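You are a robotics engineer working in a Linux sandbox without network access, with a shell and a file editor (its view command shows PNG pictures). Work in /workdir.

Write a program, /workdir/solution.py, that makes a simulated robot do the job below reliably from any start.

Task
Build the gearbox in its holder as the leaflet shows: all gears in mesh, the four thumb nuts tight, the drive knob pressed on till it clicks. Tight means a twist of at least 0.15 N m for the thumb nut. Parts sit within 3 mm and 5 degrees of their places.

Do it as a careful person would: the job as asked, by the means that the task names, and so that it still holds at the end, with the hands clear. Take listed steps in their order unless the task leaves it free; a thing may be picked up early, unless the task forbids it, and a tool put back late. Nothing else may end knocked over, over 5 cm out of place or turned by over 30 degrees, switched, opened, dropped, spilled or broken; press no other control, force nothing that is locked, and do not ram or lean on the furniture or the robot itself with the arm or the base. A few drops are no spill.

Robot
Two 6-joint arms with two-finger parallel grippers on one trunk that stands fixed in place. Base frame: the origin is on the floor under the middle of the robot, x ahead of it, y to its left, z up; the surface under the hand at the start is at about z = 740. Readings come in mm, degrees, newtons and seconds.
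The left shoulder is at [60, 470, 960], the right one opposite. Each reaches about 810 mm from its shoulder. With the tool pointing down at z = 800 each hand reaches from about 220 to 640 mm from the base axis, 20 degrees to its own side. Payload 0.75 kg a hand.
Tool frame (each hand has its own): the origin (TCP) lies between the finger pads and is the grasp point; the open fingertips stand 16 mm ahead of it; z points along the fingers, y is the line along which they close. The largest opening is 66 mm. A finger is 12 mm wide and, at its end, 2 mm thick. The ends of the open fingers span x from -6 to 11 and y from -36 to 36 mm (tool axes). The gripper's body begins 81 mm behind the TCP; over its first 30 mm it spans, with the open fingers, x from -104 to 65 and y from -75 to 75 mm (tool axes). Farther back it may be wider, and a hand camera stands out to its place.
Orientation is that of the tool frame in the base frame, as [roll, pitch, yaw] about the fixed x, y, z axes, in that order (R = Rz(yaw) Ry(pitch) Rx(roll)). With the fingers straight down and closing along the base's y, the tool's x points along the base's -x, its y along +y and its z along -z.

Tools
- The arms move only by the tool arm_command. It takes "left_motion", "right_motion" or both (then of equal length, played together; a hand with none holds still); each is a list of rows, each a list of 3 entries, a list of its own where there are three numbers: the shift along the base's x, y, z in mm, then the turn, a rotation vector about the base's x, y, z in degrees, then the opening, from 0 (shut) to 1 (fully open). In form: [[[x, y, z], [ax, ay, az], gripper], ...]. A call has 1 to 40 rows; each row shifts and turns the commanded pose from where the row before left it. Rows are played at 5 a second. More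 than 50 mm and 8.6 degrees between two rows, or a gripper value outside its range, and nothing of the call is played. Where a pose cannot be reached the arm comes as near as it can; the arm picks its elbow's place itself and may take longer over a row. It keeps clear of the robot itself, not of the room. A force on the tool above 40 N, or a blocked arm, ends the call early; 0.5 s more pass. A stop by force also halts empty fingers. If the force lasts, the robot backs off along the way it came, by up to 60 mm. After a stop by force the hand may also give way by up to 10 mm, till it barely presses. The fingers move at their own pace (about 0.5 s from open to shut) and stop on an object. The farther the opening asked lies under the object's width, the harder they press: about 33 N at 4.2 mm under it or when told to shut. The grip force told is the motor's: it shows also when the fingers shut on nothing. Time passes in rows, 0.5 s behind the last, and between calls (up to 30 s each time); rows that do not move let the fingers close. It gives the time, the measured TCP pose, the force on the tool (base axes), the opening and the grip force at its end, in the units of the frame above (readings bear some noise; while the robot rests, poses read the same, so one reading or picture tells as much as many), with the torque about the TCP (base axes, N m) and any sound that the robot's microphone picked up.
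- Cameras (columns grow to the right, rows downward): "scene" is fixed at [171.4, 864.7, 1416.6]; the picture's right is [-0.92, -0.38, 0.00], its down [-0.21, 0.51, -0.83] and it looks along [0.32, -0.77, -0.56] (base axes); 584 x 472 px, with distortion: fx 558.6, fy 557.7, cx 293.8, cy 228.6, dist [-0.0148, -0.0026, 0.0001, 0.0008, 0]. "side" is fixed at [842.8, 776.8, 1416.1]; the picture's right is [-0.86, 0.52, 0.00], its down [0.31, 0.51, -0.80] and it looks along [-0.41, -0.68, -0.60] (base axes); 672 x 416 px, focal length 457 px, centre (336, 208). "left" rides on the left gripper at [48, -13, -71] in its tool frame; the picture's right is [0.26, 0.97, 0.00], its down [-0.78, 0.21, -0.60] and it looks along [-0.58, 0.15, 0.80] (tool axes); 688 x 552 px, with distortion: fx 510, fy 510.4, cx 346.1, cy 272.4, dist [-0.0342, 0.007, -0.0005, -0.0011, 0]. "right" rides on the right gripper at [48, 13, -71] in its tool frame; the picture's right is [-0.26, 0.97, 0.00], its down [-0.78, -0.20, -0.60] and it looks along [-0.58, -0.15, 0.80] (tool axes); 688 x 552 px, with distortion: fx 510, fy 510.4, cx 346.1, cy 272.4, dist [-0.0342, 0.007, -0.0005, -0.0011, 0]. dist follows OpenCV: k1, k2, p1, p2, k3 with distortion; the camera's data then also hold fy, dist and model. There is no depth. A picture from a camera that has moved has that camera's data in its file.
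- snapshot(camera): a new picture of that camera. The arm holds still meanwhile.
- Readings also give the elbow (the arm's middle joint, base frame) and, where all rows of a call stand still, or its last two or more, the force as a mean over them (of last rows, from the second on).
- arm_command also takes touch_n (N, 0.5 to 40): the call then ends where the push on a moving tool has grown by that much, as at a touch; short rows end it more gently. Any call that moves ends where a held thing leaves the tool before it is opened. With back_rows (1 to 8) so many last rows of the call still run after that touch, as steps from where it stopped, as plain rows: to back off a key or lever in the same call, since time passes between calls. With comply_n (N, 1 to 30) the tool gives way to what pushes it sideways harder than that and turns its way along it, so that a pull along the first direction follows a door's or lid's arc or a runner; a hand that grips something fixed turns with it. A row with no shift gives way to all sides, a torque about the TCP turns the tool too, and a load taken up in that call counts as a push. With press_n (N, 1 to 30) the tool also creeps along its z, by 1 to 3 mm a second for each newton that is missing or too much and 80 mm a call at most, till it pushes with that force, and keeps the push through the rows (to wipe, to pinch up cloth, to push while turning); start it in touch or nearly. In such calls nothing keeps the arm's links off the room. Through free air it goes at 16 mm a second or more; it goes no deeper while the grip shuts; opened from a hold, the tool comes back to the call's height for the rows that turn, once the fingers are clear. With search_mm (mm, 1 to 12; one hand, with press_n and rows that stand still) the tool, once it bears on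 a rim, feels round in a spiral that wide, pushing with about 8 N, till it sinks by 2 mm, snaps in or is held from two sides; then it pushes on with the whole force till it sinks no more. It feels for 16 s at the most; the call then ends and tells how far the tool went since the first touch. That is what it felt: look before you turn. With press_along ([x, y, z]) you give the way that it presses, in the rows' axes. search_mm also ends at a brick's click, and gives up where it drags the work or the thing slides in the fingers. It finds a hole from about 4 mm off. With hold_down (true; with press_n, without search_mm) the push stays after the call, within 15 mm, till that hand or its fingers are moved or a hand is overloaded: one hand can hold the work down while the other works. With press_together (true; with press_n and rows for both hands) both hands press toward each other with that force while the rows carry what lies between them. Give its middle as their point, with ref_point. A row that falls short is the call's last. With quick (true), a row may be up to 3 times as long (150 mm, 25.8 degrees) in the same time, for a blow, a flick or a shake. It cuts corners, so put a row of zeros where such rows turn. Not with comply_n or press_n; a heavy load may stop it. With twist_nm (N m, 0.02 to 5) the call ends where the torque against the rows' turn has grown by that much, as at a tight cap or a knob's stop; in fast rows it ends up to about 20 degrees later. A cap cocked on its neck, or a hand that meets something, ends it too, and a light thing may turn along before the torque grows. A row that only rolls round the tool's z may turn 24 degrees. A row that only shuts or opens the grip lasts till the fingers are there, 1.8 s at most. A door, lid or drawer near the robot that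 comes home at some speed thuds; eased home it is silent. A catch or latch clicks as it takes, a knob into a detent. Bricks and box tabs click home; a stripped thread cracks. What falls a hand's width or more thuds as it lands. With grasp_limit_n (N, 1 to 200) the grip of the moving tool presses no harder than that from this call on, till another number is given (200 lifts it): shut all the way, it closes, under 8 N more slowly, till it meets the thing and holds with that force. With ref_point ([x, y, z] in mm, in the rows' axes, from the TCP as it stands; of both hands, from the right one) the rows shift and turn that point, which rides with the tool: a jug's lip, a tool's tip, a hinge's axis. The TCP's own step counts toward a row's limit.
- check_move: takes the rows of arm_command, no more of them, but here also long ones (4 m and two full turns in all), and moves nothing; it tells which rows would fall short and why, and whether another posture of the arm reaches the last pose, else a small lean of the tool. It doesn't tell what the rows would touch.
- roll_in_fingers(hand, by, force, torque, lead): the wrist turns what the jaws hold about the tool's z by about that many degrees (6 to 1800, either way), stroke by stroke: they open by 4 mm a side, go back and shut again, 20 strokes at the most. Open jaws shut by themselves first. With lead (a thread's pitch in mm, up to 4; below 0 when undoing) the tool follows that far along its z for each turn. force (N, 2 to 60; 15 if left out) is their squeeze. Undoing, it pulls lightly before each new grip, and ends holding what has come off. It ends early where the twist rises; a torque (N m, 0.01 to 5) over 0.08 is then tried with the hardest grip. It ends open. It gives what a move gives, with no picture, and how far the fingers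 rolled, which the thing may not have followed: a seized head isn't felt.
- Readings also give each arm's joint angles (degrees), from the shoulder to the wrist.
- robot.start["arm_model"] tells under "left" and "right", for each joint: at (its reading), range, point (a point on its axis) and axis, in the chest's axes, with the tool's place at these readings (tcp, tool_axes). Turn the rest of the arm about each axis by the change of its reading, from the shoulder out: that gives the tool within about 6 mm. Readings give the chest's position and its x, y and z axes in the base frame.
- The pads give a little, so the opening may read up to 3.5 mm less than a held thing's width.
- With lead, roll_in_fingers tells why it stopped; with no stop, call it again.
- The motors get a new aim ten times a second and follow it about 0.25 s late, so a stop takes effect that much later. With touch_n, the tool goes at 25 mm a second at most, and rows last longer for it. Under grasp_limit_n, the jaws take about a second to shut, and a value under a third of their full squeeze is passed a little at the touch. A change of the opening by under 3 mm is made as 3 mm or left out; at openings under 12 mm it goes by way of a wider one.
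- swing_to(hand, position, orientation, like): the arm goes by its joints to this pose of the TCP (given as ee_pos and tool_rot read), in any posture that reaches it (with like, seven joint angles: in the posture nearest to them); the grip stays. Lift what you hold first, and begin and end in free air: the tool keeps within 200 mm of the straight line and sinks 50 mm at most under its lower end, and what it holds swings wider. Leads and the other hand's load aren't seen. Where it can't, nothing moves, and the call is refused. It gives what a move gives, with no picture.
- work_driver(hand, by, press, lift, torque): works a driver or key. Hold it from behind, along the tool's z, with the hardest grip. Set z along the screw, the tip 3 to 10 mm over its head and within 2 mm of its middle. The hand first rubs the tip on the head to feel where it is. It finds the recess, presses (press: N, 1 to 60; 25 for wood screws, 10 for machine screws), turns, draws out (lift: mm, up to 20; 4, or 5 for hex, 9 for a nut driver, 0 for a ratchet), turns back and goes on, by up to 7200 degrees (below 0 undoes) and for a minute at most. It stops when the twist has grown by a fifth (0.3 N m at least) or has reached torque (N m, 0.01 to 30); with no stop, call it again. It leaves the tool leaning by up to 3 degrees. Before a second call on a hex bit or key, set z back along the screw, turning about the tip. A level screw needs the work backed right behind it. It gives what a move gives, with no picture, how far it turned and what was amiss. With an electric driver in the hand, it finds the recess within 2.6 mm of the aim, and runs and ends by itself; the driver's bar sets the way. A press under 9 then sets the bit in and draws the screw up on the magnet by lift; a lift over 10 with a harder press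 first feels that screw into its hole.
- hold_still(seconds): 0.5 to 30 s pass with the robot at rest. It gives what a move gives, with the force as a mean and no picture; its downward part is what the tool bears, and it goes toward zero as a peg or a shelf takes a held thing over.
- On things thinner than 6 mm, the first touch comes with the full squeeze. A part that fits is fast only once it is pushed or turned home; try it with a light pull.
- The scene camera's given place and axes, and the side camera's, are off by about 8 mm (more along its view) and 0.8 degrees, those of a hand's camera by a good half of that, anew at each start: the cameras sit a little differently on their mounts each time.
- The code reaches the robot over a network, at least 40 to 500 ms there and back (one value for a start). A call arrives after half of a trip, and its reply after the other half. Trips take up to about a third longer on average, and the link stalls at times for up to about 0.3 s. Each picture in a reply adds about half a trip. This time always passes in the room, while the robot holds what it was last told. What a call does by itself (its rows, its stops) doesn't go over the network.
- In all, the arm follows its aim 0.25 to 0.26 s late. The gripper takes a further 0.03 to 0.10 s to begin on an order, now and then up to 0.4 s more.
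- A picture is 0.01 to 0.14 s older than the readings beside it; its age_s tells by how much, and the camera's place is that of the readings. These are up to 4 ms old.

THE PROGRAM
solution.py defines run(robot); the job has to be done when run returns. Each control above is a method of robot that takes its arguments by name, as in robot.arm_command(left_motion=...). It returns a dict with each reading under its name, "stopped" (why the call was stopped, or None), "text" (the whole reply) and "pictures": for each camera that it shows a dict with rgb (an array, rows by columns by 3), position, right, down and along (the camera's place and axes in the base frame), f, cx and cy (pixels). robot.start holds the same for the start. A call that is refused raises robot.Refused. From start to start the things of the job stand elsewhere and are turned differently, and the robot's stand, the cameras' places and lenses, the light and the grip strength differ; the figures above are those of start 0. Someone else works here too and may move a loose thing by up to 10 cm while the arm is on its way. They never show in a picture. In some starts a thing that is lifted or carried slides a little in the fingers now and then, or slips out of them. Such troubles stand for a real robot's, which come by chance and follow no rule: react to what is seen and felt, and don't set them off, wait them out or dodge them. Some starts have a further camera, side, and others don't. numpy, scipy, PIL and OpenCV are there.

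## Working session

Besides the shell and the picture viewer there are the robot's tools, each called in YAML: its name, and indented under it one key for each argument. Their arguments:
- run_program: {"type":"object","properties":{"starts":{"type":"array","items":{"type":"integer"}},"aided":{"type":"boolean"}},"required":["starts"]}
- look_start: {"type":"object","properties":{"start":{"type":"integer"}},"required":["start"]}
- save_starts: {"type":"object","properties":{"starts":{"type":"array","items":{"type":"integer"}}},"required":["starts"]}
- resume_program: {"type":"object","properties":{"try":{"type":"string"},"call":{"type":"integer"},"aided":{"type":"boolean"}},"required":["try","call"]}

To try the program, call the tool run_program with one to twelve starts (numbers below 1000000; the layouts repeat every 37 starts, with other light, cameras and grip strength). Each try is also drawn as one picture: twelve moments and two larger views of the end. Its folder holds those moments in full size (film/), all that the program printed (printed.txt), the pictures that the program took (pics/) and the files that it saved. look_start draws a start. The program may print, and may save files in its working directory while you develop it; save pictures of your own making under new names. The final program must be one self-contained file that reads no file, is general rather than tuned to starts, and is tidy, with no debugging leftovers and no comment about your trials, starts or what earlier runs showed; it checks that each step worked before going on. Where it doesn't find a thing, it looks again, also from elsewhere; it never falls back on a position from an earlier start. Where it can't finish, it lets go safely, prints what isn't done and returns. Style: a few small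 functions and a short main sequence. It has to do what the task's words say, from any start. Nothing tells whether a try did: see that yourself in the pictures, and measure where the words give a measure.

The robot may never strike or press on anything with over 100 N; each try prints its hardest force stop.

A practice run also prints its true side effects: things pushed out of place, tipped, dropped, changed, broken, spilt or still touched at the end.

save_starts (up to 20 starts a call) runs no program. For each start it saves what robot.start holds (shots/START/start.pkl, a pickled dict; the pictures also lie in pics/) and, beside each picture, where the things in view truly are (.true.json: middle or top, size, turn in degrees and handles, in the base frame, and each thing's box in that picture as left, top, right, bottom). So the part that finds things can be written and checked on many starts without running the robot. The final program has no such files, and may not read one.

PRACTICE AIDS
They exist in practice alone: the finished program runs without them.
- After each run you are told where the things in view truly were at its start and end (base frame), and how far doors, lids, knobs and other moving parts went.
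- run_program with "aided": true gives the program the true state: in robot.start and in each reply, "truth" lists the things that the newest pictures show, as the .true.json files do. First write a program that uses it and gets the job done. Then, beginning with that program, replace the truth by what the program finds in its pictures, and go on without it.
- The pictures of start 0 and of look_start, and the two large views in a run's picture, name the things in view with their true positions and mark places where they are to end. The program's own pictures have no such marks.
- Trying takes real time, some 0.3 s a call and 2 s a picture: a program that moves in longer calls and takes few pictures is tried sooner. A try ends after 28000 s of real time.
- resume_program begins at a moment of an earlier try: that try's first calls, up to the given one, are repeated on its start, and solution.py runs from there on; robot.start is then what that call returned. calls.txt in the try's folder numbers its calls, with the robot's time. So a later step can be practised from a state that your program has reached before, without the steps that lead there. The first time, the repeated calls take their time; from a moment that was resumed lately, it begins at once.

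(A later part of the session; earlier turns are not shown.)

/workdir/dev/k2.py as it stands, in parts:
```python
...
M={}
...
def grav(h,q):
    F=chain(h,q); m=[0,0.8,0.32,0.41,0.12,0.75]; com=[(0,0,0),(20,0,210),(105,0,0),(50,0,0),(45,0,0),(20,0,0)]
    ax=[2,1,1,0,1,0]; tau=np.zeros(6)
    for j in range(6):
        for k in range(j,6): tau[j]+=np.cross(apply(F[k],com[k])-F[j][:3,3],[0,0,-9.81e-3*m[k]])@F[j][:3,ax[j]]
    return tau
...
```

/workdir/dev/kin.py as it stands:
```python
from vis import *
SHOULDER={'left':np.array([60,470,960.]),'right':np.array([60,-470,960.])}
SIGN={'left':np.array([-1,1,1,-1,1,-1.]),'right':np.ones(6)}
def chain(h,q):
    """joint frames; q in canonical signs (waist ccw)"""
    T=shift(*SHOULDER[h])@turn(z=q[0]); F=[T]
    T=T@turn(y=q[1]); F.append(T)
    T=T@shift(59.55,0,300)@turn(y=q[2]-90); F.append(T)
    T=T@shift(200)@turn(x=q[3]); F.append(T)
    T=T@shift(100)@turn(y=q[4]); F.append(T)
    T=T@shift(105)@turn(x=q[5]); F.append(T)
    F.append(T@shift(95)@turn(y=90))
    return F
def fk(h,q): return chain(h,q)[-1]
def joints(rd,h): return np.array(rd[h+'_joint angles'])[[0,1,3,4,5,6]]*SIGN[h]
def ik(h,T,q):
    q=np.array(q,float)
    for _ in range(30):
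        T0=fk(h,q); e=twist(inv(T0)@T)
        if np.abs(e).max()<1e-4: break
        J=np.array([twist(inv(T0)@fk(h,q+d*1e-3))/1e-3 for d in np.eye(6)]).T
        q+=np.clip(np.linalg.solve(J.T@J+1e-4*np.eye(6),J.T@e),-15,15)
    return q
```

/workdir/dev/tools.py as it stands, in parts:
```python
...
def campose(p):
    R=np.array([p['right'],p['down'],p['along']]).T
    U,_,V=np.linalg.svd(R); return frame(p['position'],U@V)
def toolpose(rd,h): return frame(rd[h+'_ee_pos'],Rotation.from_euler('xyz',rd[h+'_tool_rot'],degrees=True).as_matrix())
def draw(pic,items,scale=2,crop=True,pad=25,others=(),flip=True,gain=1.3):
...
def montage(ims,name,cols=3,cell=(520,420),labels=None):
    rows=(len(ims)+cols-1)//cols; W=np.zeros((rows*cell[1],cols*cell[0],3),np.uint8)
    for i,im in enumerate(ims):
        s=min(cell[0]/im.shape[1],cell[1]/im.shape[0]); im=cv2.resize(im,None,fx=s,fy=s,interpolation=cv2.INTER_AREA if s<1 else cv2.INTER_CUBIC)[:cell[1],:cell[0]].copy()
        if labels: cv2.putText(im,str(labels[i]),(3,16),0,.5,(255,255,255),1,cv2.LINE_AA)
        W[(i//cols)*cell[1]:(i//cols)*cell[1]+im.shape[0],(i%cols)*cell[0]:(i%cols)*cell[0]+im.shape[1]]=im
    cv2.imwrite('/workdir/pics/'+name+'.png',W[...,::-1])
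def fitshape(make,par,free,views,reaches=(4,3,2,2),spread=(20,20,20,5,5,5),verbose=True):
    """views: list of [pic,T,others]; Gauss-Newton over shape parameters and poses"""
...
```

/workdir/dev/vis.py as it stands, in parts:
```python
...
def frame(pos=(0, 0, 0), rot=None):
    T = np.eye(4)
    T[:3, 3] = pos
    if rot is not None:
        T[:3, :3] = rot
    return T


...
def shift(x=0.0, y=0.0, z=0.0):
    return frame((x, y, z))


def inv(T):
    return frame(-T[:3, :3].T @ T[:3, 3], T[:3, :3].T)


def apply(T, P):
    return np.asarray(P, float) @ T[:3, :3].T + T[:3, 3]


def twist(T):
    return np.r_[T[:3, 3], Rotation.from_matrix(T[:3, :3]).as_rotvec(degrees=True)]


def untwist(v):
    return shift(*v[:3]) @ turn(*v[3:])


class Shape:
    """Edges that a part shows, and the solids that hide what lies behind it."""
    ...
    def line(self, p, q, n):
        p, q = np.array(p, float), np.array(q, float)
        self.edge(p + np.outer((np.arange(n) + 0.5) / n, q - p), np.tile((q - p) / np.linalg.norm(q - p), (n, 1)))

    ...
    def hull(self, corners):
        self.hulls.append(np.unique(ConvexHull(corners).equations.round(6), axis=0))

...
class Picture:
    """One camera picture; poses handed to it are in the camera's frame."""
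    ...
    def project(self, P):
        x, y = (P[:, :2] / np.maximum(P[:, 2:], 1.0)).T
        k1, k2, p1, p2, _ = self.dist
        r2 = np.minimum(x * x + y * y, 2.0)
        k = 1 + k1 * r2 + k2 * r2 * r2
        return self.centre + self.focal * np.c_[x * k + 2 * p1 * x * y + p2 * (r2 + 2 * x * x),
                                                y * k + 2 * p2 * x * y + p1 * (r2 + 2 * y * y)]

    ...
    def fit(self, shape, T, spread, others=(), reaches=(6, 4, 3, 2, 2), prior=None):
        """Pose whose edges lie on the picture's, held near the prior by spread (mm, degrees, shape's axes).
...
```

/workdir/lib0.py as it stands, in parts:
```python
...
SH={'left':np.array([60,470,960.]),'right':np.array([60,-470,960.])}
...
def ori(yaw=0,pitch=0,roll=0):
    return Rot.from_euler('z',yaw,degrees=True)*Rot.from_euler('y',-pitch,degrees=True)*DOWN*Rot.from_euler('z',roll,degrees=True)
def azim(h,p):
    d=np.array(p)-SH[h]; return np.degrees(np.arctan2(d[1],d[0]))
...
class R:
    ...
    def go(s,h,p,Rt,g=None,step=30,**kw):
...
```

run_program:
  starts: [4,12]

```text
start 4: the program ran to its end; ended at 150 s after 95 calls; force stops 0; side effects: none; picture: runs/007_start4/film.png
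truly, at the start (base frame, mm): output carrier middle [357.0, 121.0, 763.0], turned 8.0 degrees; middle carrier middle [531.0, 184.0, 764.0], turned -49.0 degrees; sun gear middle [430.0, -55.0, 766.0], turned -73.0 degrees; ring gear middle [371.0, 338.0, 755.0], turned 59.0 degrees; planet gear middle [352.0, -66.0, 750.0], turned -82.0 degrees; planet gear middle [410.0, 14.0, 750.0], turned 166.0 degrees; planet gear middle [343.0, -5.0, 750.0], turned 57.0 degrees; ring gear middle [536.0, 299.0, 755.0], turned 95.0 degrees; planet gear middle [666.0, -246.0, 750.0], turned 80.0 degrees; planet gear middle [573.0, -190.0, 750.0], turned -82.0 degrees; planet gear middle [343.0, -237.0, 750.0], turned -136.0 degrees; gearbox cover middle [477.0, -218.0, 753.0], turned -104.0 degrees; ball bearing middle [384.0, -374.0, 759.0], turned -127.0 degrees; thumb nut middle [422.0, 63.0, 747.0], turned -115.0 degrees; thumb nut middle [581.0, -118.0, 747.0], turned -117.0 degrees; thumb nut middle [359.0, -137.0, 747.0], turned -6.0 degrees
truly, at the end (base frame, mm): output carrier middle [357.0, 121.0, 763.0], turned 8.0 degrees; middle carrier middle [531.0, 184.0, 764.0], turned -49.0 degrees; sun gear middle [430.0, -55.0, 766.0], turned -73.0 degrees; ring gear middle [371.0, 338.0, 755.0], turned 59.0 degrees; planet gear middle [352.0, -66.0, 750.0], turned -82.0 degrees; planet gear middle [410.0, 14.0, 750.0], turned 166.0 degrees; planet gear middle [343.0, -5.0, 750.0], turned 57.0 degrees; ring gear middle [536.0, 299.0, 755.0], turned 95.0 degrees; planet gear middle [666.0, -246.0, 750.0], turned 80.0 degrees; planet gear middle [573.0, -190.0, 750.0], turned -82.0 degrees; planet gear middle [343.0, -237.0, 750.0], turned -136.0 degrees; gearbox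 cover middle [477.0, -218.0, 753.0], turned -104.0 degrees; ball bearing middle [384.0, -374.0, 759.0], turned -127.0 degrees; thumb nut middle [422.0, 63.0, 747.0], turned -115.0 degrees; thumb nut middle [581.0, -118.0, 747.0], turned -117.0 degrees; thumb nut middle [359.0, -137.0, 747.0], turned -6.0 degrees

start 12: the program ran to its end; ended at 80 s after 62 calls; force stops 0; side effects: none; picture: runs/007_start12/film.png
truly, at the start (base frame, mm): output carrier middle [513.0, 438.0, 763.0], turned -53.0 degrees; middle carrier middle [548.0, 226.0, 764.0], turned 138.0 degrees; sun gear middle [678.0, 280.0, 766.0], turned -107.0 degrees; ring gear middle [352.0, 479.0, 755.0], turned 152.0 degrees; planet gear middle [542.0, -325.0, 750.0], turned -76.0 degrees; planet gear middle [400.0, 21.0, 750.0], turned 87.0 degrees; planet gear middle [333.0, -300.0, 750.0], turned -127.0 degrees; ring gear middle [422.0, 289.0, 755.0], turned 165.0 degrees; planet gear middle [375.0, -128.0, 750.0], turned 165.0 degrees; planet gear middle [349.0, 156.0, 750.0], turned -109.0 degrees; planet gear middle [345.0, -8.0, 750.0], turned -174.0 degrees; gearbox cover middle [524.0, -72.0, 753.0], turned -86.0 degrees; ball bearing middle [466.0, -243.0, 759.0], turned -107.0 degrees; thumb nut middle [608.0, 0.0, 747.0], turned 124.0 degrees; thumb nut middle [320.0, 356.0, 747.0], turned 56.0 degrees; thumb nut middle [318.0, 59.0, 747.0], turned 105.0 degrees
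truly, at the end (base frame, mm): output carrier middle [513.0, 438.0, 763.0], turned -53.0 degrees; middle carrier middle [548.0, 226.0, 764.0], turned 138.0 degrees; sun gear middle [678.0, 280.0, 766.0], turned -107.0 degrees; ring gear middle [352.0, 479.0, 755.0], turned 152.0 degrees; planet gear middle [542.0, -325.0, 750.0], turned -76.0 degrees; planet gear middle [400.0, 21.0, 750.0], turned 87.0 degrees; planet gear middle [333.0, -300.0, 750.0], turned -127.0 degrees; ring gear middle [422.0, 289.0, 755.0], turned 165.0 degrees; planet gear middle [375.0, -128.0, 750.0], turned 165.0 degrees; planet gear middle [349.0, 156.0, 750.0], turned -109.0 degrees; planet gear middle [345.0, -8.0, 750.0], turned -174.0 degrees; gearbox cover middle [524.0, -72.0, 753.0], turned -86.0 degrees; ball bearing middle [466.0, -243.0, 759.0], turned -107.0 degrees; thumb nut middle [608.0, 0.0, 747.0], turned 124.0 degrees; thumb nut middle [320.0, 356.0, 747.0], turned 56.0 degrees; thumb nut middle [318.0, 59.0, 747.0], turned 105.0 degrees
```

```bash
cd /workdir/dev; cat > f1.py <<'E'
from tools import *; from kin import *
np.set_printoptions(suppress=True,precision=2,linewidth=170)
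def jac(h,q):
    F=chain(h,q); ax=[2,1,1,0,1,0]; p=F[-1][:3,3]
    return np.array([np.r_[np.cross(F[j][:3,ax[j]],p-F[j][:3,3])/1000,F[j][:3,ax[j]]] for j in range(6)]).T
if __name__=='__main__':
  for st,h,a in [(4,'left',0),(12,'right',29)]:
    O=pickle.load(open(f'../runs/007_start{st}/fric.pkl','rb'))
    print(st,h); q0=None
    for qc,rd in O[a:a+29]:
        q=ik(h,toolpose(rd,h),joints(rd,h)); 
        if q0 is None: q0=q
        tau=jac(h,q).T@np.r_[rd[h+'_contact_force'],rd[h+'_moment']]
        print(q-q0,qc[h]-q,tau)
E
python3 f1.py; python3 - <<'E'
import sys; sys.path.insert(0,'/workdir/dev')
from tools import *
L=pickle.load(open('/workdir/runs/007_start4/log.pkl','rb'))
montage([np.clip(l['pic']['rgb'][::-1,::-1]*1.8,0,255).astype(np.uint8) for l in L],'a',4,(430,345))
E
```

```text
4 left
[0. 0. 0. 0. 0. 0.] [-0.33  0.56 -0.57  1.58 -0.11 -1.31] [-0.01 -1.32 -1.39 -0.06 -0.44 -0.03]
[ 0.12 -0.01  0.1   0.56 -0.1   0.4 ] [-0.25  0.17 -0.27  1.52 -0.51 -1.2 ] [-0.17 -0.45 -0.97 -0.15 -0.48 -0.08]
[ 0.41 -0.    0.25  0.77 -0.28  1.18] [-0.34 -0.23 -0.02  1.82 -0.83 -1.49] [-0.13 -0.12 -0.72 -0.17 -0.38 -0.1 ]
[ 0.78  0.02  0.84  0.86 -0.81  2.03] [-0.51 -0.65 -0.21  2.23 -0.8  -1.84] [-0.2  -0.47 -1.92 -0.1  -1.09 -0.02]
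[ 0.94  0.03  1.24  1.48 -1.37  2.5 ] [-0.47 -1.06 -0.21  2.1  -0.74 -1.81] [-0.44  0.22 -1.54 -0.19 -1.04 -0.07]
[ 1.03 -0.08  1.92  2.04 -2.31  2.83] [-0.36 -1.35 -0.5   2.04 -0.3  -1.64] [-0.3   0.23 -2.34 -0.16 -1.57 -0.08]
[ 1.25 -0.33  2.05  2.49 -2.37  3.47] [-0.38 -1.51 -0.22  2.09 -0.74 -1.78] [-0.16  0.15 -2.51 -0.09 -1.67 -0.04]
[ 1.25 -0.36  2.08  2.22 -2.11  2.92] [-0.58 -1.07 -0.66  1.86 -0.5  -1.73] [-0.54  1.76  0.88 -0.06 -0.08  0.06]
[ 1.16 -0.37  1.83  2.   -1.81  2.44] [-0.69 -0.66 -0.81  1.58 -0.3  -1.74] [0.18 1.62 1.61 0.12 0.5  0.06]
[ 1.   -0.41  1.45  1.45 -1.33  2.01] [-0.73 -0.22 -0.83  1.63 -0.28 -1.82] [-0.11  0.91  1.73  0.01  0.8   0.04]
[ 0.78 -0.42  0.99  1.   -0.61  1.37] [-0.71  0.18 -0.76  1.58 -0.5  -1.68] [0.47 1.45 2.59 0.22 1.24 0.08]
[ 0.6  -0.4   0.72  0.46 -0.44  0.91] [-0.73  0.56 -0.89  1.62 -0.17 -1.72] [-0.59  1.16  2.4  -0.04  1.21  0.06]
[ 0.41 -0.39  0.75  0.16 -0.36  0.38] [-0.74  0.96 -1.32  1.42  0.25 -1.68] [0.07 0.14 1.7  0.13 1.03 0.08]
[ 0.02 -0.09  0.16 -0.57  0.33 -0.36] [-0.55  1.05 -1.14  1.65  0.06 -1.45] [-0.47  0.23  1.75 -0.05  1.14  0.02]
[-0.09  0.23 -0.08 -0.9   0.74 -0.82] [-0.63  1.13 -1.29  1.48  0.15 -1.49] [-0.09  0.14  1.87  0.11  1.19  0.09]
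[-0.4   0.63 -0.39 -1.25  1.22 -1.55] [-0.53  1.14 -1.38  1.34  0.17 -1.26] [0.35 0.47 2.48 0.15 1.49 0.01]
[-0.52  0.93 -0.72 -1.69  1.64 -1.49] [-0.61  1.23 -1.46  1.27  0.25 -1.81] [0.24 0.61 2.53 0.18 1.5  0.06]
[-0.55  1.   -0.89 -1.31  1.84 -1.68] [-0.37  0.76 -0.88  1.4  -0.45 -1.13] [-0.47  0.57  2.01 -0.17  1.2  -0.02]
[-0.43  0.99 -0.86 -1.01  1.55 -1.09] [-0.3   0.37 -0.51  1.59 -0.66 -1.22] [-0.08 -0.79 -1.19 -0.09 -0.48 -0.04]
[-0.13  1.01 -0.25 -0.8   0.65 -0.26] [-0.4  -0.04 -0.73  1.88 -0.25 -1.55] [-0.16 -0.91 -2.21 -0.1  -1.14 -0.02]
[ 0.04  0.98 -0.02 -0.2   0.35  0.37] [-0.37 -0.42 -0.55  1.79 -0.45 -1.68] [ 0.35 -0.33 -1.8   0.03 -1.06 -0.03]
[ 0.26  0.9   0.17  0.14 -0.07  0.54] [-0.39 -0.74 -0.34  1.95 -0.54 -1.34] [-0.5  -0.44 -2.   -0.22 -1.13 -0.05]
[ 0.27  0.88  0.21  0.13 -0.09  0.56] [-0.4  -0.71 -0.38  1.95 -0.52 -1.36] [ 0.41  0.2  -1.38  0.   -0.93 -0.09]
[ 0.29  0.85  0.25  0.12 -0.09  0.58] [-0.42 -0.68 -0.42  1.96 -0.52 -1.39] [-0.51 -0.01 -1.53 -0.19 -0.99 -0.03]
[-1.12  2.4  -2.32 -3.15  3.5  -3.16] [-0.61  0.96 -1.06  1.23 -0.11 -1.65] [0.1  0.38 2.51 0.18 1.59 0.06]
[ 0.14  1.42  0.38  0.53 -0.21  0.36] [-0.27 -1.25 -0.55  1.56 -0.4  -1.17] [-0.17  0.42 -2.18 -0.17 -1.61 -0.08]
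[-0.13  1.35 -0.14 -0.88  0.99 -0.58] [-0.6   0.01 -1.23  1.46 -0.1  -1.72] [-0.01  0.58  1.06  0.1   0.49  0.05]
[ 0.22  1.28  0.64  0.18 -0.32  0.76] [-0.35 -1.12 -0.81  1.91 -0.28 -1.57] [-0.57  0.06 -2.34 -0.24 -1.56 -0.03]
[ 0.19  1.25  0.65  0.33 -0.31  0.63] [-0.32 -1.09 -0.82  1.76 -0.3  -1.44] [ 0.1   0.42 -1.91 -0.04 -1.41 -0.04]
12 right
[0. 0. 0. 0. 0. 0.] [ 0.63 -0.64 -0.35 -1.31 -0.52  1.41] [-0.36  0.81 -0.74 -0.12 -0.89 -0.01]
[ 0.16 -0.13  0.18  0.27 -0.16  0.39] [ 0.67 -0.91 -0.13 -1.08 -0.86  1.52] [ 0.17 -0.2  -2.56  0.03 -1.4  -0.02]
[ 0.28 -0.53  0.56  0.94 -0.77  0.77] [ 0.74 -0.91 -0.11 -1.24 -0.75  1.64] [-0.28  0.   -2.56 -0.13 -1.5  -0.03]
[ 0.46 -1.04  1.16  1.72 -1.39  1.21] [ 0.77 -0.8  -0.31 -1.53 -0.62  1.7 ] [-0.33 -0.1  -2.88 -0.13 -1.63 -0.01]
[ 0.76 -1.33  1.5   1.84 -1.99  1.91] [ 0.67 -0.91 -0.25 -1.15 -0.53  1.5 ] [ 0.09  0.33 -1.71  0.08 -1.06  0.02]
[ 0.84 -1.74  1.7   2.47 -2.32  2.06] [ 0.78 -0.9  -0.05 -1.27 -0.7   1.85] [-0.04 -0.26 -2.97 -0.02 -1.64 -0.06]
[ 1.02 -2.03  2.12  2.82 -2.91  2.87] [ 0.8  -1.01 -0.07 -1.13 -0.61  1.54] [-0.59  0.27 -2.44 -0.19 -1.5  -0.03]
[ 1.08 -2.05  2.14  2.7  -2.89  2.61] [ 0.55 -0.59 -0.49 -1.51 -0.12  1.3 ] [-0.11  0.04 -2.1   0.09 -1.29  0.04]
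[ 0.87 -2.03  2.08  2.09 -2.16  1.74] [ 0.56 -0.21 -0.83 -1.4  -0.35  1.67] [ 0.28  1.32  1.08  0.02  0.05 -0.02]
[ 0.81 -2.07  1.87  1.7  -1.7   1.57] [ 0.41  0.23 -1.02 -1.5  -0.32  1.34] [ 0.01  1.36  2.54 -0.05  0.96  0.  ]
[ 0.53 -2.03  1.25  1.29 -0.98  1.18] [ 0.5   0.59 -0.81 -1.59 -0.53  1.23] [0.28 0.97 2.54 0.14 1.11 0.04]
[ 0.34 -1.95  0.81  0.51 -0.58  0.6 ] [ 0.49  0.91 -0.76 -1.32 -0.44  1.31] [ 0.17  0.54  2.33  0.01  1.23 -0.  ]
[ 0.29 -1.69  0.63  0.13 -0.35  0.4 ] [ 0.34  1.05 -0.98 -1.43 -0.17  1.01] [-0.18  0.62  2.65 -0.01  1.33  0.05]
[ 0.03 -1.24  0.04 -0.4   0.41 -0.31] [ 0.4   1.   -0.79 -1.41 -0.42  1.22] [0.44 0.5  2.87 0.22 1.52 0.03]
[-0.2  -0.92 -0.24 -0.93  0.66 -0.8 ] [ 0.42  1.08 -0.91 -1.38 -0.18  1.21] [0.16 0.49 2.6  0.15 1.33 0.05]
[-0.44 -0.54 -0.56 -1.48  1.2  -1.3 ] [ 0.46  1.1  -1.   -1.33 -0.21  1.21] [0.07 0.73 2.86 0.12 1.42 0.03]
[-0.53 -0.35 -0.62 -1.89  1.36 -1.65] [ 0.36  1.31 -1.33 -1.42  0.12  1.06] [0.17 0.79 2.78 0.14 1.37 0.03]
[-0.5  -0.34 -0.72 -1.63  1.46 -1.57] [ 0.53  0.9  -0.83 -1.18 -0.47  1.48] [-0.07 -0.29  0.9  -0.11  0.81 -0.05]
[-0.53 -0.29 -0.72 -0.84  1.23 -1.39] [ 0.76  0.45 -0.43 -1.47 -0.75  1.8 ] [-0.37 -0.58 -1.06 -0.13 -0.32  0.  ]
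[-0.32 -0.32 -0.46 -0.55  0.59 -0.87] [ 0.75  0.08 -0.29 -1.26 -0.61  1.78] [-0.2  -0.15 -1.19 -0.18 -0.61 -0.07]
[-0.07 -0.34 -0.26 -0.01  0.21 -0.26] [ 0.7  -0.3  -0.09 -1.29 -0.73  1.66] [-0.2  -0.11 -2.16 -0.11 -1.18 -0.04]
[ 0.16 -0.4   0.56  0.41 -0.77  0.17] [ 0.67 -0.64 -0.51 -1.22 -0.25  1.73] [ 0.25 -0.   -2.69  0.07 -1.59 -0.05]
[ 0.18 -0.44  0.6   0.41 -0.77  0.19] [ 0.65 -0.6  -0.55 -1.22 -0.25  1.71] [-0.22  0.16 -2.2  -0.11 -1.32 -0.03]
[ 0.19 -0.47  0.65  0.41 -0.79  0.2 ] [ 0.64 -0.57 -0.6  -1.22 -0.23  1.71] [ 0.26  0.44 -1.64  0.07 -1.1  -0.03]
[-1.15  0.9  -1.96 -3.37  3.06 -3.19] [ 0.38  1.26 -1.19 -1.43 -0.08  1.1 ] [0.02 0.76 2.79 0.12 1.37 0.03]
[ 0.05 -0.02  0.12  0.41 -0.31  0.49] [ 0.78 -1.02 -0.07 -1.21 -0.71  1.42] [ 0.2   0.09 -2.67  0.03 -1.59 -0.04]
[-0.25 -0.01 -0.4  -0.71  1.03 -0.99] [ 0.48  0.17 -0.75 -1.6  -0.54  1.4 ] [-0.22  0.8   1.53 -0.05  0.57  0.03]
[ 0.19 -0.1   0.23  0.28 -0.64  0.4 ] [ 0.63 -0.94 -0.18 -1.09 -0.38  1.51] [-0.13 -0.4  -3.27 -0.08 -1.79 -0.04]
[ 0.22 -0.15  0.28  0.28 -0.64  0.43] [ 0.61 -0.89 -0.23 -1.09 -0.37  1.48] [ 0.16  0.17 -2.4  -0.02 -1.46 -0.07]
```

View /workdir/pics/a.png

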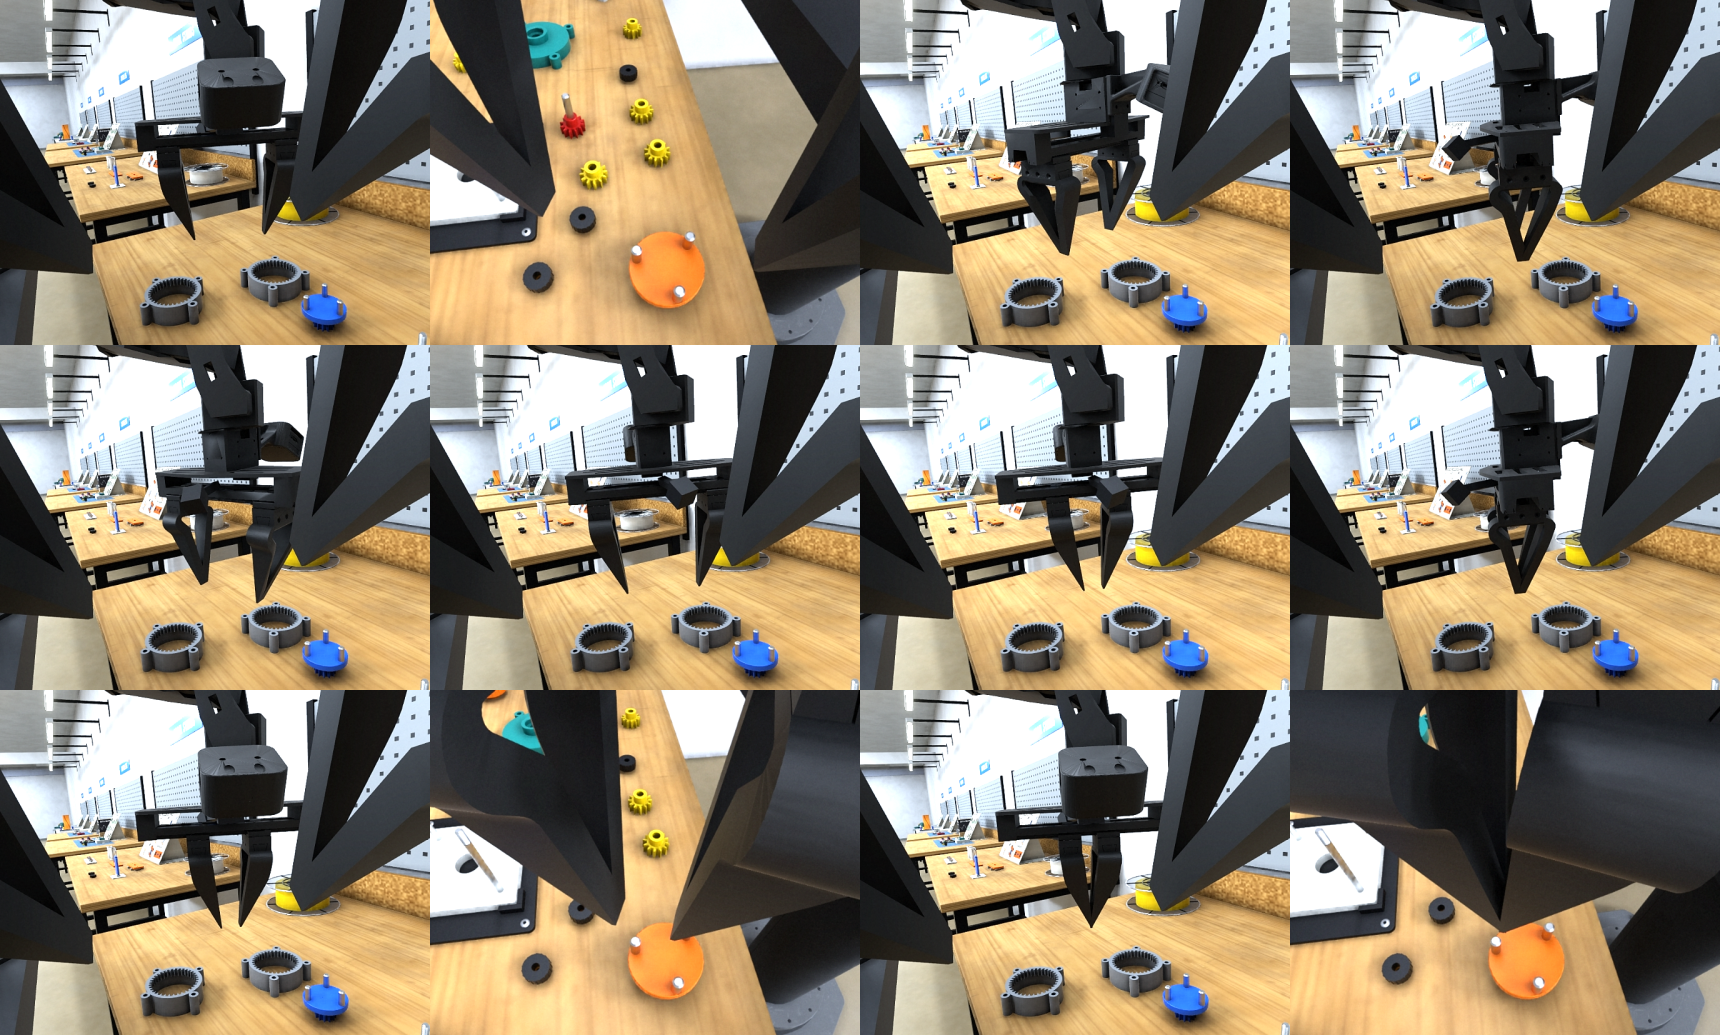

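```bash
cd /workdir/dev; cat > exp5.py <<'E'
def run(robot):
    r=R(robot); t0=time.time(); r.quiet=True
    out=[]
    def tf(p,Q): return frame(p,Q.as_matrix())
    P={'left':[500,90,880],'right':[480,-150,880]}
    q={}
    for h in SH:
        Q=ori(azim(h,P[h]),22); r.go(h,P[h],Q); q[h]=ik(h,tf(P[h],Q),joints(r.last,h))
    sg=np.array([1,-1,1,1,-1,1])
    d=np.array([.2,1.1,.5,.25,.3,.2])
    seq=[(3*d,3)]+[(np.full(6,.05),1)]*16+[(-1.7*d,1)]+[(np.full(6,-.05),1)]*16+[(np.full(6,-.3),6)]*8+[(np.zeros(6),1)]*3
    for dq,n in seq:
        mo={}
        for h in SH:
            T0=fk(h,q[h]); q[h]=q[h]+dq*sg; T1=fk(h,q[h])
            dd=T1[:3,3]-T0[:3,3]; rv=Rot.from_matrix(T1[:3,:3]@T0[:3,:3].T).as_rotvec(degrees=True)
            mo[h+'_motion']=[[list(dd/n),list(rv/n),1]]*n
        r.last=robot.arm_command(**mo)
        out.append(({h:q[h].copy() for h in SH},{k:v for k,v in r.last.items() if k not in('text','pictures')}))
    pickle.dump(out,open('fric.pkl','wb'))
E
cat vis.py <(tail -n +2 kin.py) ../lib0.py exp5.py > ../solution.py
```

```text
(no output)
```

run_program:
  starts: [4]

```text
start 4: the program ran to its end; ended at 60 s after 47 calls; force stops 0; side effects: none; picture: runs/008_start4/film.png
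truly, at the start (base frame, mm): output carrier middle [357.0, 121.0, 763.0], turned 8.0 degrees; middle carrier middle [531.0, 184.0, 764.0], turned -49.0 degrees; sun gear middle [430.0, -55.0, 766.0], turned -73.0 degrees; ring gear middle [371.0, 338.0, 755.0], turned 59.0 degrees; planet gear middle [352.0, -66.0, 750.0], turned -82.0 degrees; planet gear middle [410.0, 14.0, 750.0], turned 166.0 degrees; planet gear middle [343.0, -5.0, 750.0], turned 57.0 degrees; ring gear middle [536.0, 299.0, 755.0], turned 95.0 degrees; planet gear middle [666.0, -246.0, 750.0], turned 80.0 degrees; planet gear middle [573.0, -190.0, 750.0], turned -82.0 degrees; planet gear middle [343.0, -237.0, 750.0], turned -136.0 degrees; gearbox cover middle [477.0, -218.0, 753.0], turned -104.0 degrees; ball bearing middle [384.0, -374.0, 759.0], turned -127.0 degrees; thumb nut middle [422.0, 63.0, 747.0], turned -115.0 degrees; thumb nut middle [581.0, -118.0, 747.0], turned -117.0 degrees; thumb nut middle [359.0, -137.0, 747.0], turned -6.0 degrees
truly, at the end (base frame, mm): output carrier middle [357.0, 121.0, 763.0], turned 8.0 degrees; middle carrier middle [531.0, 184.0, 764.0], turned -49.0 degrees; sun gear middle [430.0, -55.0, 766.0], turned -73.0 degrees; ring gear middle [371.0, 338.0, 755.0], turned 59.0 degrees; planet gear middle [352.0, -66.0, 750.0], turned -82.0 degrees; planet gear middle [410.0, 14.0, 750.0], turned 166.0 degrees; planet gear middle [343.0, -5.0, 750.0], turned 57.0 degrees; ring gear middle [536.0, 299.0, 755.0], turned 95.0 degrees; planet gear middle [666.0, -246.0, 750.0], turned 80.0 degrees; planet gear middle [573.0, -190.0, 750.0], turned -82.0 degrees; planet gear middle [343.0, -237.0, 750.0], turned -136.0 degrees; gearbox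 cover middle [477.0, -218.0, 753.0], turned -104.0 degrees; ball bearing middle [384.0, -374.0, 759.0], turned -127.0 degrees; thumb nut middle [422.0, 63.0, 747.0], turned -115.0 degrees; thumb nut middle [581.0, -118.0, 747.0], turned -117.0 degrees; thumb nut middle [359.0, -137.0, 747.0], turned -6.0 degrees
```

```bash
cd /workdir/dev; cat > f2.py <<'E'
from f1 import *
O=pickle.load(open(f'../runs/008_start4/fric.pkl','rb'))
q0={}
for qc,rd in O:
    s=''
    for h in ('left','right'):
        q=ik(h,toolpose(rd,h),joints(rd,h)); q0.setdefault(h,(q,qc[h]))
        s+=' '.join('%5.0f'%v for v in 100*(q-q0[h][0])*[1,-1,1,1,-1,1])+' |'
    print('%5.0f |'%(100*(qc['left']-q0['left'][1])[0]),s,rd['time'])
E
python3 f2.py
```

```text
    0 |     0    -0     0     0    -0     0 |    0    -0     0     0    -0     0 | 6.0
    5 |     3    -0    -0    34     1   -10 |    8     8     6    -5    -3    11 | 7.1
   10 |     8    14    20    31    16    -4 |   16    11     4   -10    -7    22 | 8.1
   15 |    21    17    14    33     8    16 |   19    13    -1    42    -2    22 | 9.2
   20 |    23    27    22    53    17    14 |   20    25    13    42     0    23 | 10.2
   25 |    25    30    26    52    17    16 |   27    31    26    44    17    19 | 11.3
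   30 |    39    34    31    53    18    37 |   31    36    28    57    14    12 | 12.6
   35 |    40    37    30    58    15    26 |   34    38    28    55    11    17 | 13.6
   40 |    41    39    22    74     5    34 |   41    39    27    51    10    26 | 14.6
   45 |    42    46    28    73    15    35 |   52    50    37    37    29    55 | 15.7
   50 |    56    49    26    65     9    54 |   60    53    58    34    48    64 | 16.7
   55 |    65    47    14    75    -0    56 |   68    56    62    29    49    75 | 17.7
   60 |    71    55    21    79     9    67 |   68    54    56    89    57    57 | 18.8
   65 |    71    57    18    79     4    67 |   69    62    67    88    70    58 | 19.9
   70 |    76    66    32    90     9    65 |   73    64    67    86    67    63 | 20.9
   75 |    79    84    63    86    62    70 |   76    69    64    83    60    68 | 21.9
   80 |    81    95    71    92    70    76 |   81    74    72    86    72    61 | 23.0
   46 |    80    96    51    72    38    80 |   83    70    50    40    63    71 | 24.0
   41 |    74   100    55    74    48    73 |   81    72    51    41    73    68 | 25.1
   36 |    75    99    51    74    45    74 |   79    73    44    35    65    80 | 26.1
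   31 |    60    93    43    60    42    60 |   59    68    40    48    65    52 | 27.2
   26 |    59    94    44    52    42    55 |   55    67    37    35    62    58 | 28.2
   21 |    59    95    45    52    51    55 |   44    66    29    47    46    30 | 29.3
   16 |    55    89   -19    55   -16    49 |   43    69    36   -18    59    61 | 30.4
   11 |    46    98    -2    59     1    39 |   44    67    32   -18    56    61 | 31.4
    6 |    40    92   -11    49    -2    39 |   43    66    29   -17    55    60 | 32.4
    1 |    31    92   -14    54   -14    27 |   32    62    23    -5    52    31 | 33.4
   -4 |    20    90    -4    51     7    11 |   32    60    19   -11    50    46 | 34.5
   -9 |    17    85   -13    40    -6    16 |   16    60     9    20    -2   -47 | 35.5
  -14 |     4    84   -14    52    -7   -14 |   12    58     3    22    -5   -51 | 36.6
  -19 |     4    80   -18    47    -7    -1 |    7    52    -6    25    -9   -58 | 37.7
  -24 |     1    76   -17   -25    -4     7 |    1    48   -14    28   -14   -66 | 38.7
  -29 |    -1    74   -21   -24    -6     5 |   -7    49   -16    33   -16   -77 | 39.7
  -34 |    -1    72   -20   -24    -3     5 |   -9    48   -16   -18    -7   -77 | 40.8
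  -64 |   -31    44   -41   -23   -34   -42 |  -35    21   -49   -66   -51   -64 | 42.8
  -94 |   -82     8   -60   -26   -47  -105 |  -64   -13   -90   -60   -89  -104 | 44.9
 -124 |   -97    -8   -69   -97   -50  -101 |  -94   -65  -136  -103  -122  -127 | 46.9
 -154 |  -126   -49  -110   -90   -88  -142 | -113   -89  -167  -137  -159  -147 | 48.9
 -184 |  -158   -82  -145  -146  -138  -174 | -146   -99  -190  -168  -171  -173 | 51.0
 -214 |  -188  -121  -158  -141  -130  -215 | -158  -132  -220  -218  -206  -156 | 53.0
 -244 |  -213  -165  -222  -210  -197  -243 | -195  -182  -272  -258  -245  -190 | 55.0
 -274 |  -249  -170  -229  -193  -196  -288 | -228  -218  -317  -251  -292  -293 | 57.1
 -274 |  -249  -173  -232  -207  -196  -279 | -229  -221  -324  -251  -296  -294 | 58.1
 -274 |  -250  -173  -231  -206  -195  -280 | -226  -222  -329  -267  -299  -279 | 59.2
 -274 |  -252  -178  -234  -205  -192  -282 | -227  -226  -333  -266  -299  -281 | 60.2
```

```bash
cd /workdir/dev; cat > f2.py <<'E'
from f1 import *
O=pickle.load(open(f'../runs/008_start4/fric.pkl','rb'))
h='left'
for qc,rd in O[8:34]:
    print(joints(rd,h),rd[h+'_ee_pos'],rd[h+'_tool_rot'],np.array(rd[h+'_ee_pos'])-fk(h,qc[h])[:3,3], twist(inv(fk(h,joints(rd,h)))@toolpose(rd,h))[3:])
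E
python3 f2.py
```

```text
[-39.5  34.   76.   -0.7  47.5   2.6] [503.0, 102.6, 888.6] [179.6, 22.5, 138.2] [ -4.77   2.06 -18.71] [-0.04  0.   -0.  ]
[-39.5  33.9  76.   -0.6  47.5   2.6] [503.1, 102.6, 889.0] [179.6, 22.6, 138.2] [ -5.04   1.55 -18.57] [ 0.04  0.   -0.07]
[-39.4  33.9  76.   -0.6  47.5   2.7] [503.9, 103.6, 889.4] [179.6, 22.6, 138.2] [ -4.62   2.04 -18.43] [ 0.08  0.   -0.08]
[-39.3  33.9  75.9  -0.6  47.6   2.8] [504.8, 104.3, 889.8] [179.5, 22.6, 138.2] [ -4.09   2.23 -18.29] [ 0.02  0.   -0.09]
[-39.2  33.9  75.9  -0.6  47.6   2.9] [505.3, 104.8, 890.3] [179.4, 22.7, 138.1] [ -3.96   2.22 -18.05] [-0.01 -0.1  -0.  ]
[-39.2  33.8  75.9  -0.5  47.6   2.9] [505.3, 104.8, 890.6] [179.4, 22.7, 138.1] [ -4.33   1.71 -18.01] [ 0.07 -0.01 -0.07]
[-39.1  33.8  76.   -0.5  47.6   3. ] [505.5, 105.7, 890.7] [179.3, 22.7, 138.1] [ -4.51   2.1  -18.17] [ 0.01 -0.11 -0.08]
[-39.1  33.5  76.4  -0.5  47.    3. ] [505.9, 105.6, 891.3] [179.3, 23.1, 138.1] [ -4.48   1.49 -17.83] [ 0.03 -0.01 -0.08]
[-39.1  33.4  76.5  -0.4  46.9   3. ] [506.1, 105.9, 892.0] [179.2, 23.2, 138.0] [ -4.64   1.28 -17.39] [ 0.05 -0.01 -0.06]
[-39.1  33.4  76.3  -0.7  47.2   3.1] [505.7, 105.4, 892.9] [179.4, 23.1, 138.1] [-2.67  4.64 -2.24] [-0.01  0.   -0.05]
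[-39.2  33.4  76.3  -0.7  47.2   3. ] [505.5, 104.9, 893.2] [179.4, 23.2, 138.1] [-2.49  4.65 -1.67] [-0.05 -0.1  -0.04]
[-39.2  33.4  76.2  -0.7  47.2   3. ] [505.6, 104.9, 893.3] [179.4, 23.2, 138.1] [-2.    5.15 -1.31] [-0.05  0.   -0.04]
[-39.3  33.4  76.2  -0.8  47.2   2.8] [504.6, 103.3, 893.2] [179.6, 23.2, 138.2] [-2.62  4.06 -1.15] [-0.    0.01  0.04]
[-39.3  33.4  76.2  -0.8  47.2   2.8] [504.4, 103.1, 893.2] [179.7, 23.2, 138.3] [-2.44  4.36 -0.89] [ 0.06  0.01 -0.05]
[-39.3  33.4  76.1  -0.8  47.2   2.8] [504.6, 102.9, 893.4] [179.7, 23.3, 138.3] [-1.85  4.67 -0.43] [ 0.06  0.01 -0.05]
[-39.3  33.4  75.7  -0.9  47.7   2.8] [505.1, 102.1, 895.9] [179.7, 23.2, 138.3] [-0.97  4.37  2.33] [-0.02  0.01  0.01]
[-39.4  33.5  75.6  -0.9  47.7   2.7] [504.5, 101.6, 896.0] [179.7, 23.3, 138.3] [-1.18  4.37  2.7 ] [-0.06 -0.09  0.02]
[-39.5  33.5  75.6  -0.9  47.7   2.6] [504.1, 100.7, 895.9] [179.8, 23.3, 138.3] [-1.2   3.98  2.86] [ 0.   -0.09  0.03]
[-39.6  33.5  75.6  -0.9  47.7   2.5] [503.4, 100.3, 895.9] [179.8, 23.2, 138.3] [-1.51  4.08  3.12] [-0.04  0.01  0.04]
[-39.7  33.5  75.6  -0.9  47.7   2.4] [502.8, 99.3, 895.4] [179.9, 23.3, 138.4] [-1.72  3.58  2.88] [-0.02 -0.09 -0.05]
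[-39.8  33.5  75.6  -0.9  47.7   2.3] [502.4, 98.9, 895.2] [-180.0, 23.2, 138.4] [-1.73  3.68  2.94] [ 0.04  0.01 -0.04]
[-39.9  33.5  75.6  -0.9  47.7   2.2] [501.8, 98.1, 895.2] [180.0, 23.2, 138.5] [-1.94  3.38  3.2 ] [-0.04  0.01 -0.12]
[-39.9  33.6  75.6  -0.9  47.7   2.2] [501.8, 97.9, 895.1] [-180.0, 23.2, 138.4] [-1.55  3.69  3.36] [ 0.   -0.09 -0.03]
[-39.9  33.6  75.6  -1.6  47.7   2.3] [500.4, 96.2, 894.7] [-179.3, 23.2, 138.8] [-2.56  2.49  3.22] [ 0.03 -0.07 -0.03]
[-39.9  33.6  75.6  -1.6  47.7   2.3] [500.4, 96.0, 894.7] [-179.3, 23.2, 138.8] [-2.17  2.79  3.48] [ 0.03 -0.07 -0.03]
[-39.9  33.6  75.6  -1.6  47.7   2.3] [500.4, 96.0, 894.5] [-179.3, 23.2, 138.8] [-1.78  3.29  3.54] [ 0.03 -0.07 -0.03]
```

```bash
cd /workdir/dev; cat > fg.py <<'E'
from k2 import *
off={'left':np.array([-0.91,0.97,-0.76,2.54,0.17,1.35]),'right':np.array([2.43,0.53,-0.61,-6.21,-1.45,0.06])}
flex={'left':np.array([0,-.05,.1,-.04,-.05,0]),'right':np.array([0,-.02,.14,-.37,.34,0])}
mt={'left':[1.2,1.77,-1.12,-.13,.14,.12],'right':[-4.43,1.95,-2.46,-.42,-.08,-.01]}
def true(h,T,rd):
    q=ik(h,T,joints(rd,h)); return fk(h,q+off[h]+flex[h]*grav(h,q))
L=pickle.load(open('/workdir/runs/007_start4/log.pkl','rb'))
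def warp(l,P):
    h=l['cam']; rd=l['rd']
    C=true(h,campose(l['pic'])@inv(M[h]),rd)@M[h]@untwist(np.array(mt[h])); Tl=true('left',toolpose(rd,'left'),rd)
    pic=Picture(l['pic']); uv=pic.project(apply(inv(C)@Tl,P.reshape(-1,3))).reshape(*P.shape[:2],2).astype(np.float32)
    print(apply(inv(Tl),C[:3,3]).round(),rd['left_width'])
    im=cv2.remap(pic.rgb,uv[...,0],uv[...,1],cv2.INTER_CUBIC)
    return (255*(im/255.)**.5).astype(np.uint8)
def grid(im,a,z):
    for v in range(-200,200,10):
        c=(255,0,0) if v==0 else (0,200,255) if v%50==0 else (0,255,0)
        if a[0]<=v<=a[-1]:
            i=int(np.abs(a-v).argmin()); im[::4,i]=c
        if z[0]<=v<=z[-1]:
            i=int(np.abs(z-v).argmin()); im[i,::4]=c
    return im
if __name__=='__main__':
    z=np.arange(-150,25,.2); a=np.arange(-85,85,.2); A,Z=np.meshgrid(a,z)
    im1=grid(warp(L[5],np.dstack([0*A,A,Z])),a,z)
    a=np.arange(-90,80,.2); A,Z=np.meshgrid(a,z)
    im2=grid(warp(L[7],np.dstack([A,0*A+14,Z])),a,z)
    cv2.imwrite('../pics/a.png',np.hstack([im1,im2])[...,::-1])
E
python3 fg.py
```

```text
[ 279.   27. -125.] 65.9
[  27. -280. -118.] 17.0
```

View /workdir/pics/a.png

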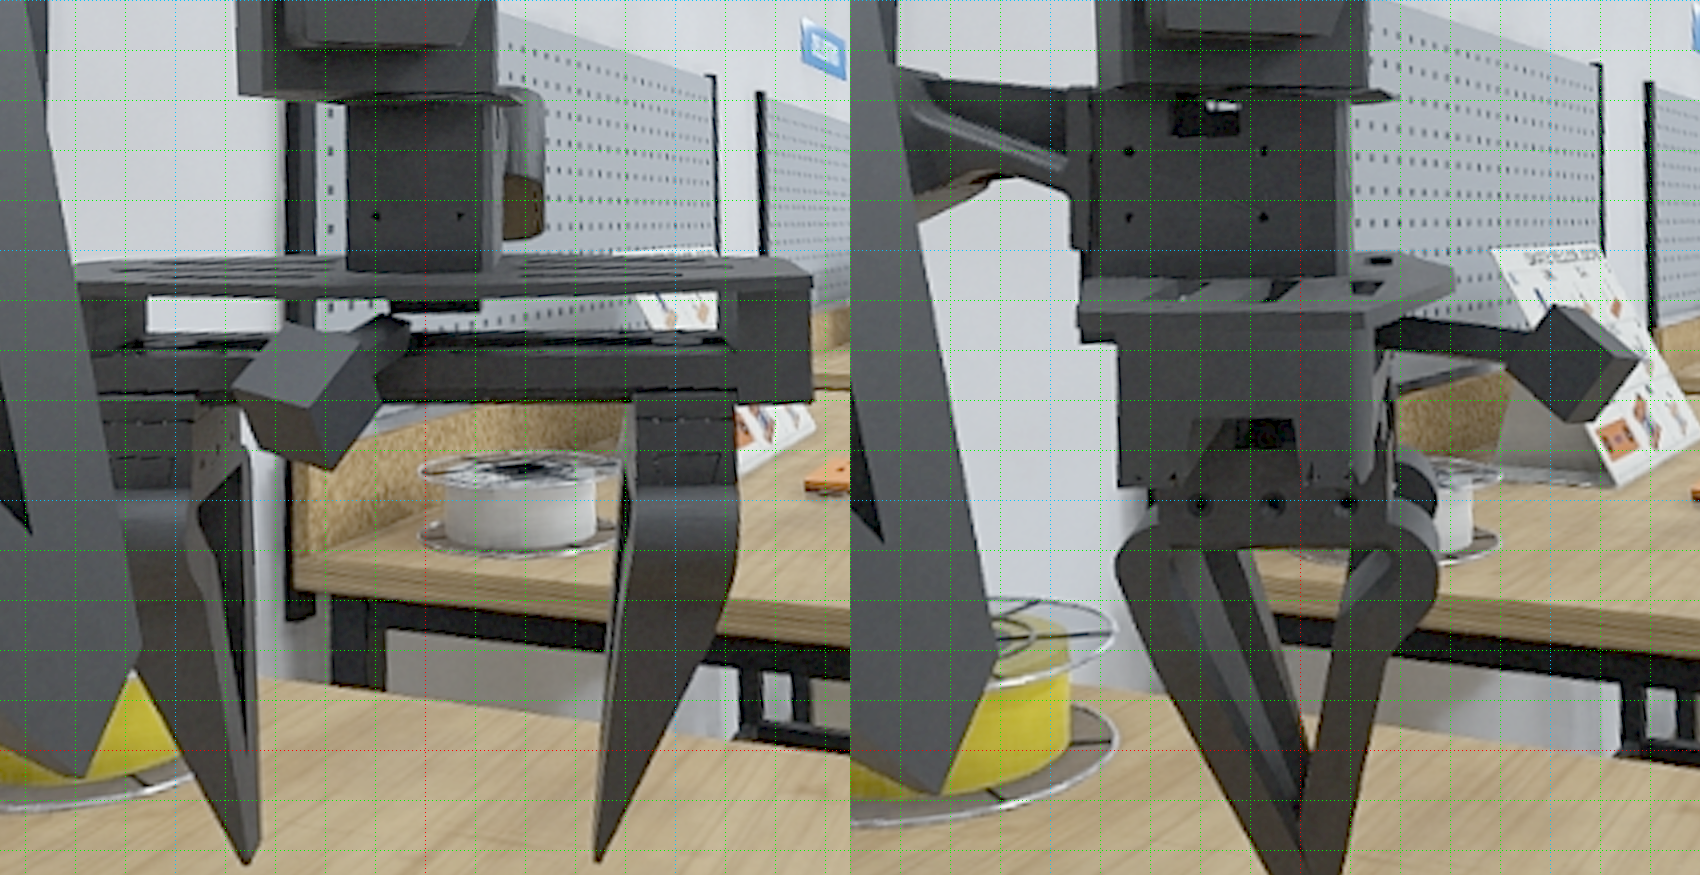

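```bash
cd /workdir/dev; cat > fg2.py <<'E'
from fg import *
def fingers(w,xb=8,xa=-3,zt=16,e=0,et=1.2,xc=15,xd=-25,yi=4,yo=18):
    m=Shape()
    for s in(-1,1):
        P=lambda x,y,z:(x,s*(w/2+y),z)
        for (x0,x1) in((xb,xc),(xa,xd)):
            m.line(P(x0,e,zt),P(x1,yi,-18),16); m.line(P(x0,et,zt),P(x1,yo,-18),16)
        m.line(P(xa,e,zt),P(xb,e,zt),8); m.line(P(xa,et,zt),P(xb,et,zt),8)
        m.hull([P(x,y,zt) for x in(xa,xb) for y in (e,et)]+[P(x,y,-18) for x in(xc,xd) for y in (yi,yo)])
    return m
V=[];T0=[]
par=dict(xb=8,xa=-3,zt=16,e=0,et=1.2,xc=15,xd=-25,yi=4,yo=18)
for l in L:
    if l['rd']['left_width']<60: continue
    h=l['cam']; rd=l['rd']
    C=true(h,campose(l['pic'])@inv(M[h]),rd)@M[h]@untwist(np.array(mt[h])); Tl=true('left',toolpose(rd,'left'),rd)
    V.append([Picture(l['pic']),inv(C)@Tl,[]]); T0.append(inv(C)@Tl)
n0=len(V)
for i in range(12):
    s=pickle.load(open(f'../shots/{i}/start.pkl','rb'))
    for h in M: V.append([Picture(s['pictures'][h]),inv(M[h]),[]]); T0.append(inv(M[h]))
sh=fingers(66,**par)
for k,v in enumerate(V):
    if k>=n0:
        G=[v[1]@shift(0,y,z) for y in(-6,-3,0,3,6) for z in(-6,-3,0,3,6)]
        v[1]=max((v[0].fit(sh,T@shift(),[5,5,5,.3,.3,.3],reaches=(30,20,12,8,6,4),prior=T0[k]) for T in [g@shift(x,0,0) for g in G[::2] for x in(-4,0,4)]),key=lambda f:f[1])[0]
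    else: v[1]=v[0].fit(sh,v[1],[2,2,2,.1,.1,.1],reaches=(8,6,4))[0]
for it in range(3):
    par=fitshape(lambda **p:fingers(66,**p),par,['xa','e','et','xc','xd','yi','yo'],V,(8,6,4,3) if it==0 else (4,3,2),spread=(3,3,3,.01,.01,.01))
    sh=fingers(66,**par)
    for k,v in enumerate(V): v[1]=v[0].fit(sh,v[1],[3,3,3,.3,.3,.3] if k>=n0 else [2,2,2,.1,.1,.1],reaches=(4,3,2),prior=T0[k])[0]
for k in range(n0): print(twist(inv(T0[k])@V[k][1]))
E=np.array([twist(inv(T0[k])@V[k][1]) for k in range(n0,len(V))]); print(E.mean(0),E.std(0),E[8],E[9])
montage([draw(V[k][0],[(sh,V[k][1])],3,gain=2) for k in (0,2,3,1,n0+1,n0+2)],'a')
E
python3 fg2.py
```

```text
{'xa': '-1.22±0.08', 'e': '-0.11±0.13', 'et': '1.31±0.15', 'xc': '14.95±0.04', 'xd': '-23.73±0.17', 'yi': '3.52±0.14', 'yo': '17.36±0.17'} share [0.39 0.57 0.65 0.81]
{'xa': '-1.19±0.09', 'e': '-0.11±0.13', 'et': '1.47±0.15', 'xc': '14.78±0.04', 'xd': '-23.55±0.18', 'yi': '3.50±0.14', 'yo': '17.30±0.17'} share [0.37 0.57 0.66 0.81]
{'xa': '-1.15±0.09', 'e': '-0.09±0.13', 'et': '1.50±0.15', 'xc': '14.68±0.04', 'xd': '-23.40±0.18', 'yi': '3.49±0.14', 'yo': '17.29±0.17'} share [0.39 0.58 0.66 0.79]
[-2.09 -0.54 -1.22  0.02 -0.01 -0.  ]
[ 0.4   0.42  0.01 -0.15  0.05  0.21]
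[ 0.12 -0.15  2.67 -0.02  0.   -0.06]
[ 1.13 -1.03  1.83 -0.    0.   -0.01]
[ 0.87 -0.21  1.86 -0.    0.01  0.01]
[ 3.1   0.28  0.45 -0.04  0.01 -0.01]
[ 1.24 -0.38 -0.87 -0.    0.21  0.01] [4.33 3.01 5.11 0.25 0.17 0.31] [ 0.9  -2.2   2.23 -0.18  0.26  0.21] [-0.19  5.63  4.72  0.09  0.49 -0.06]
```

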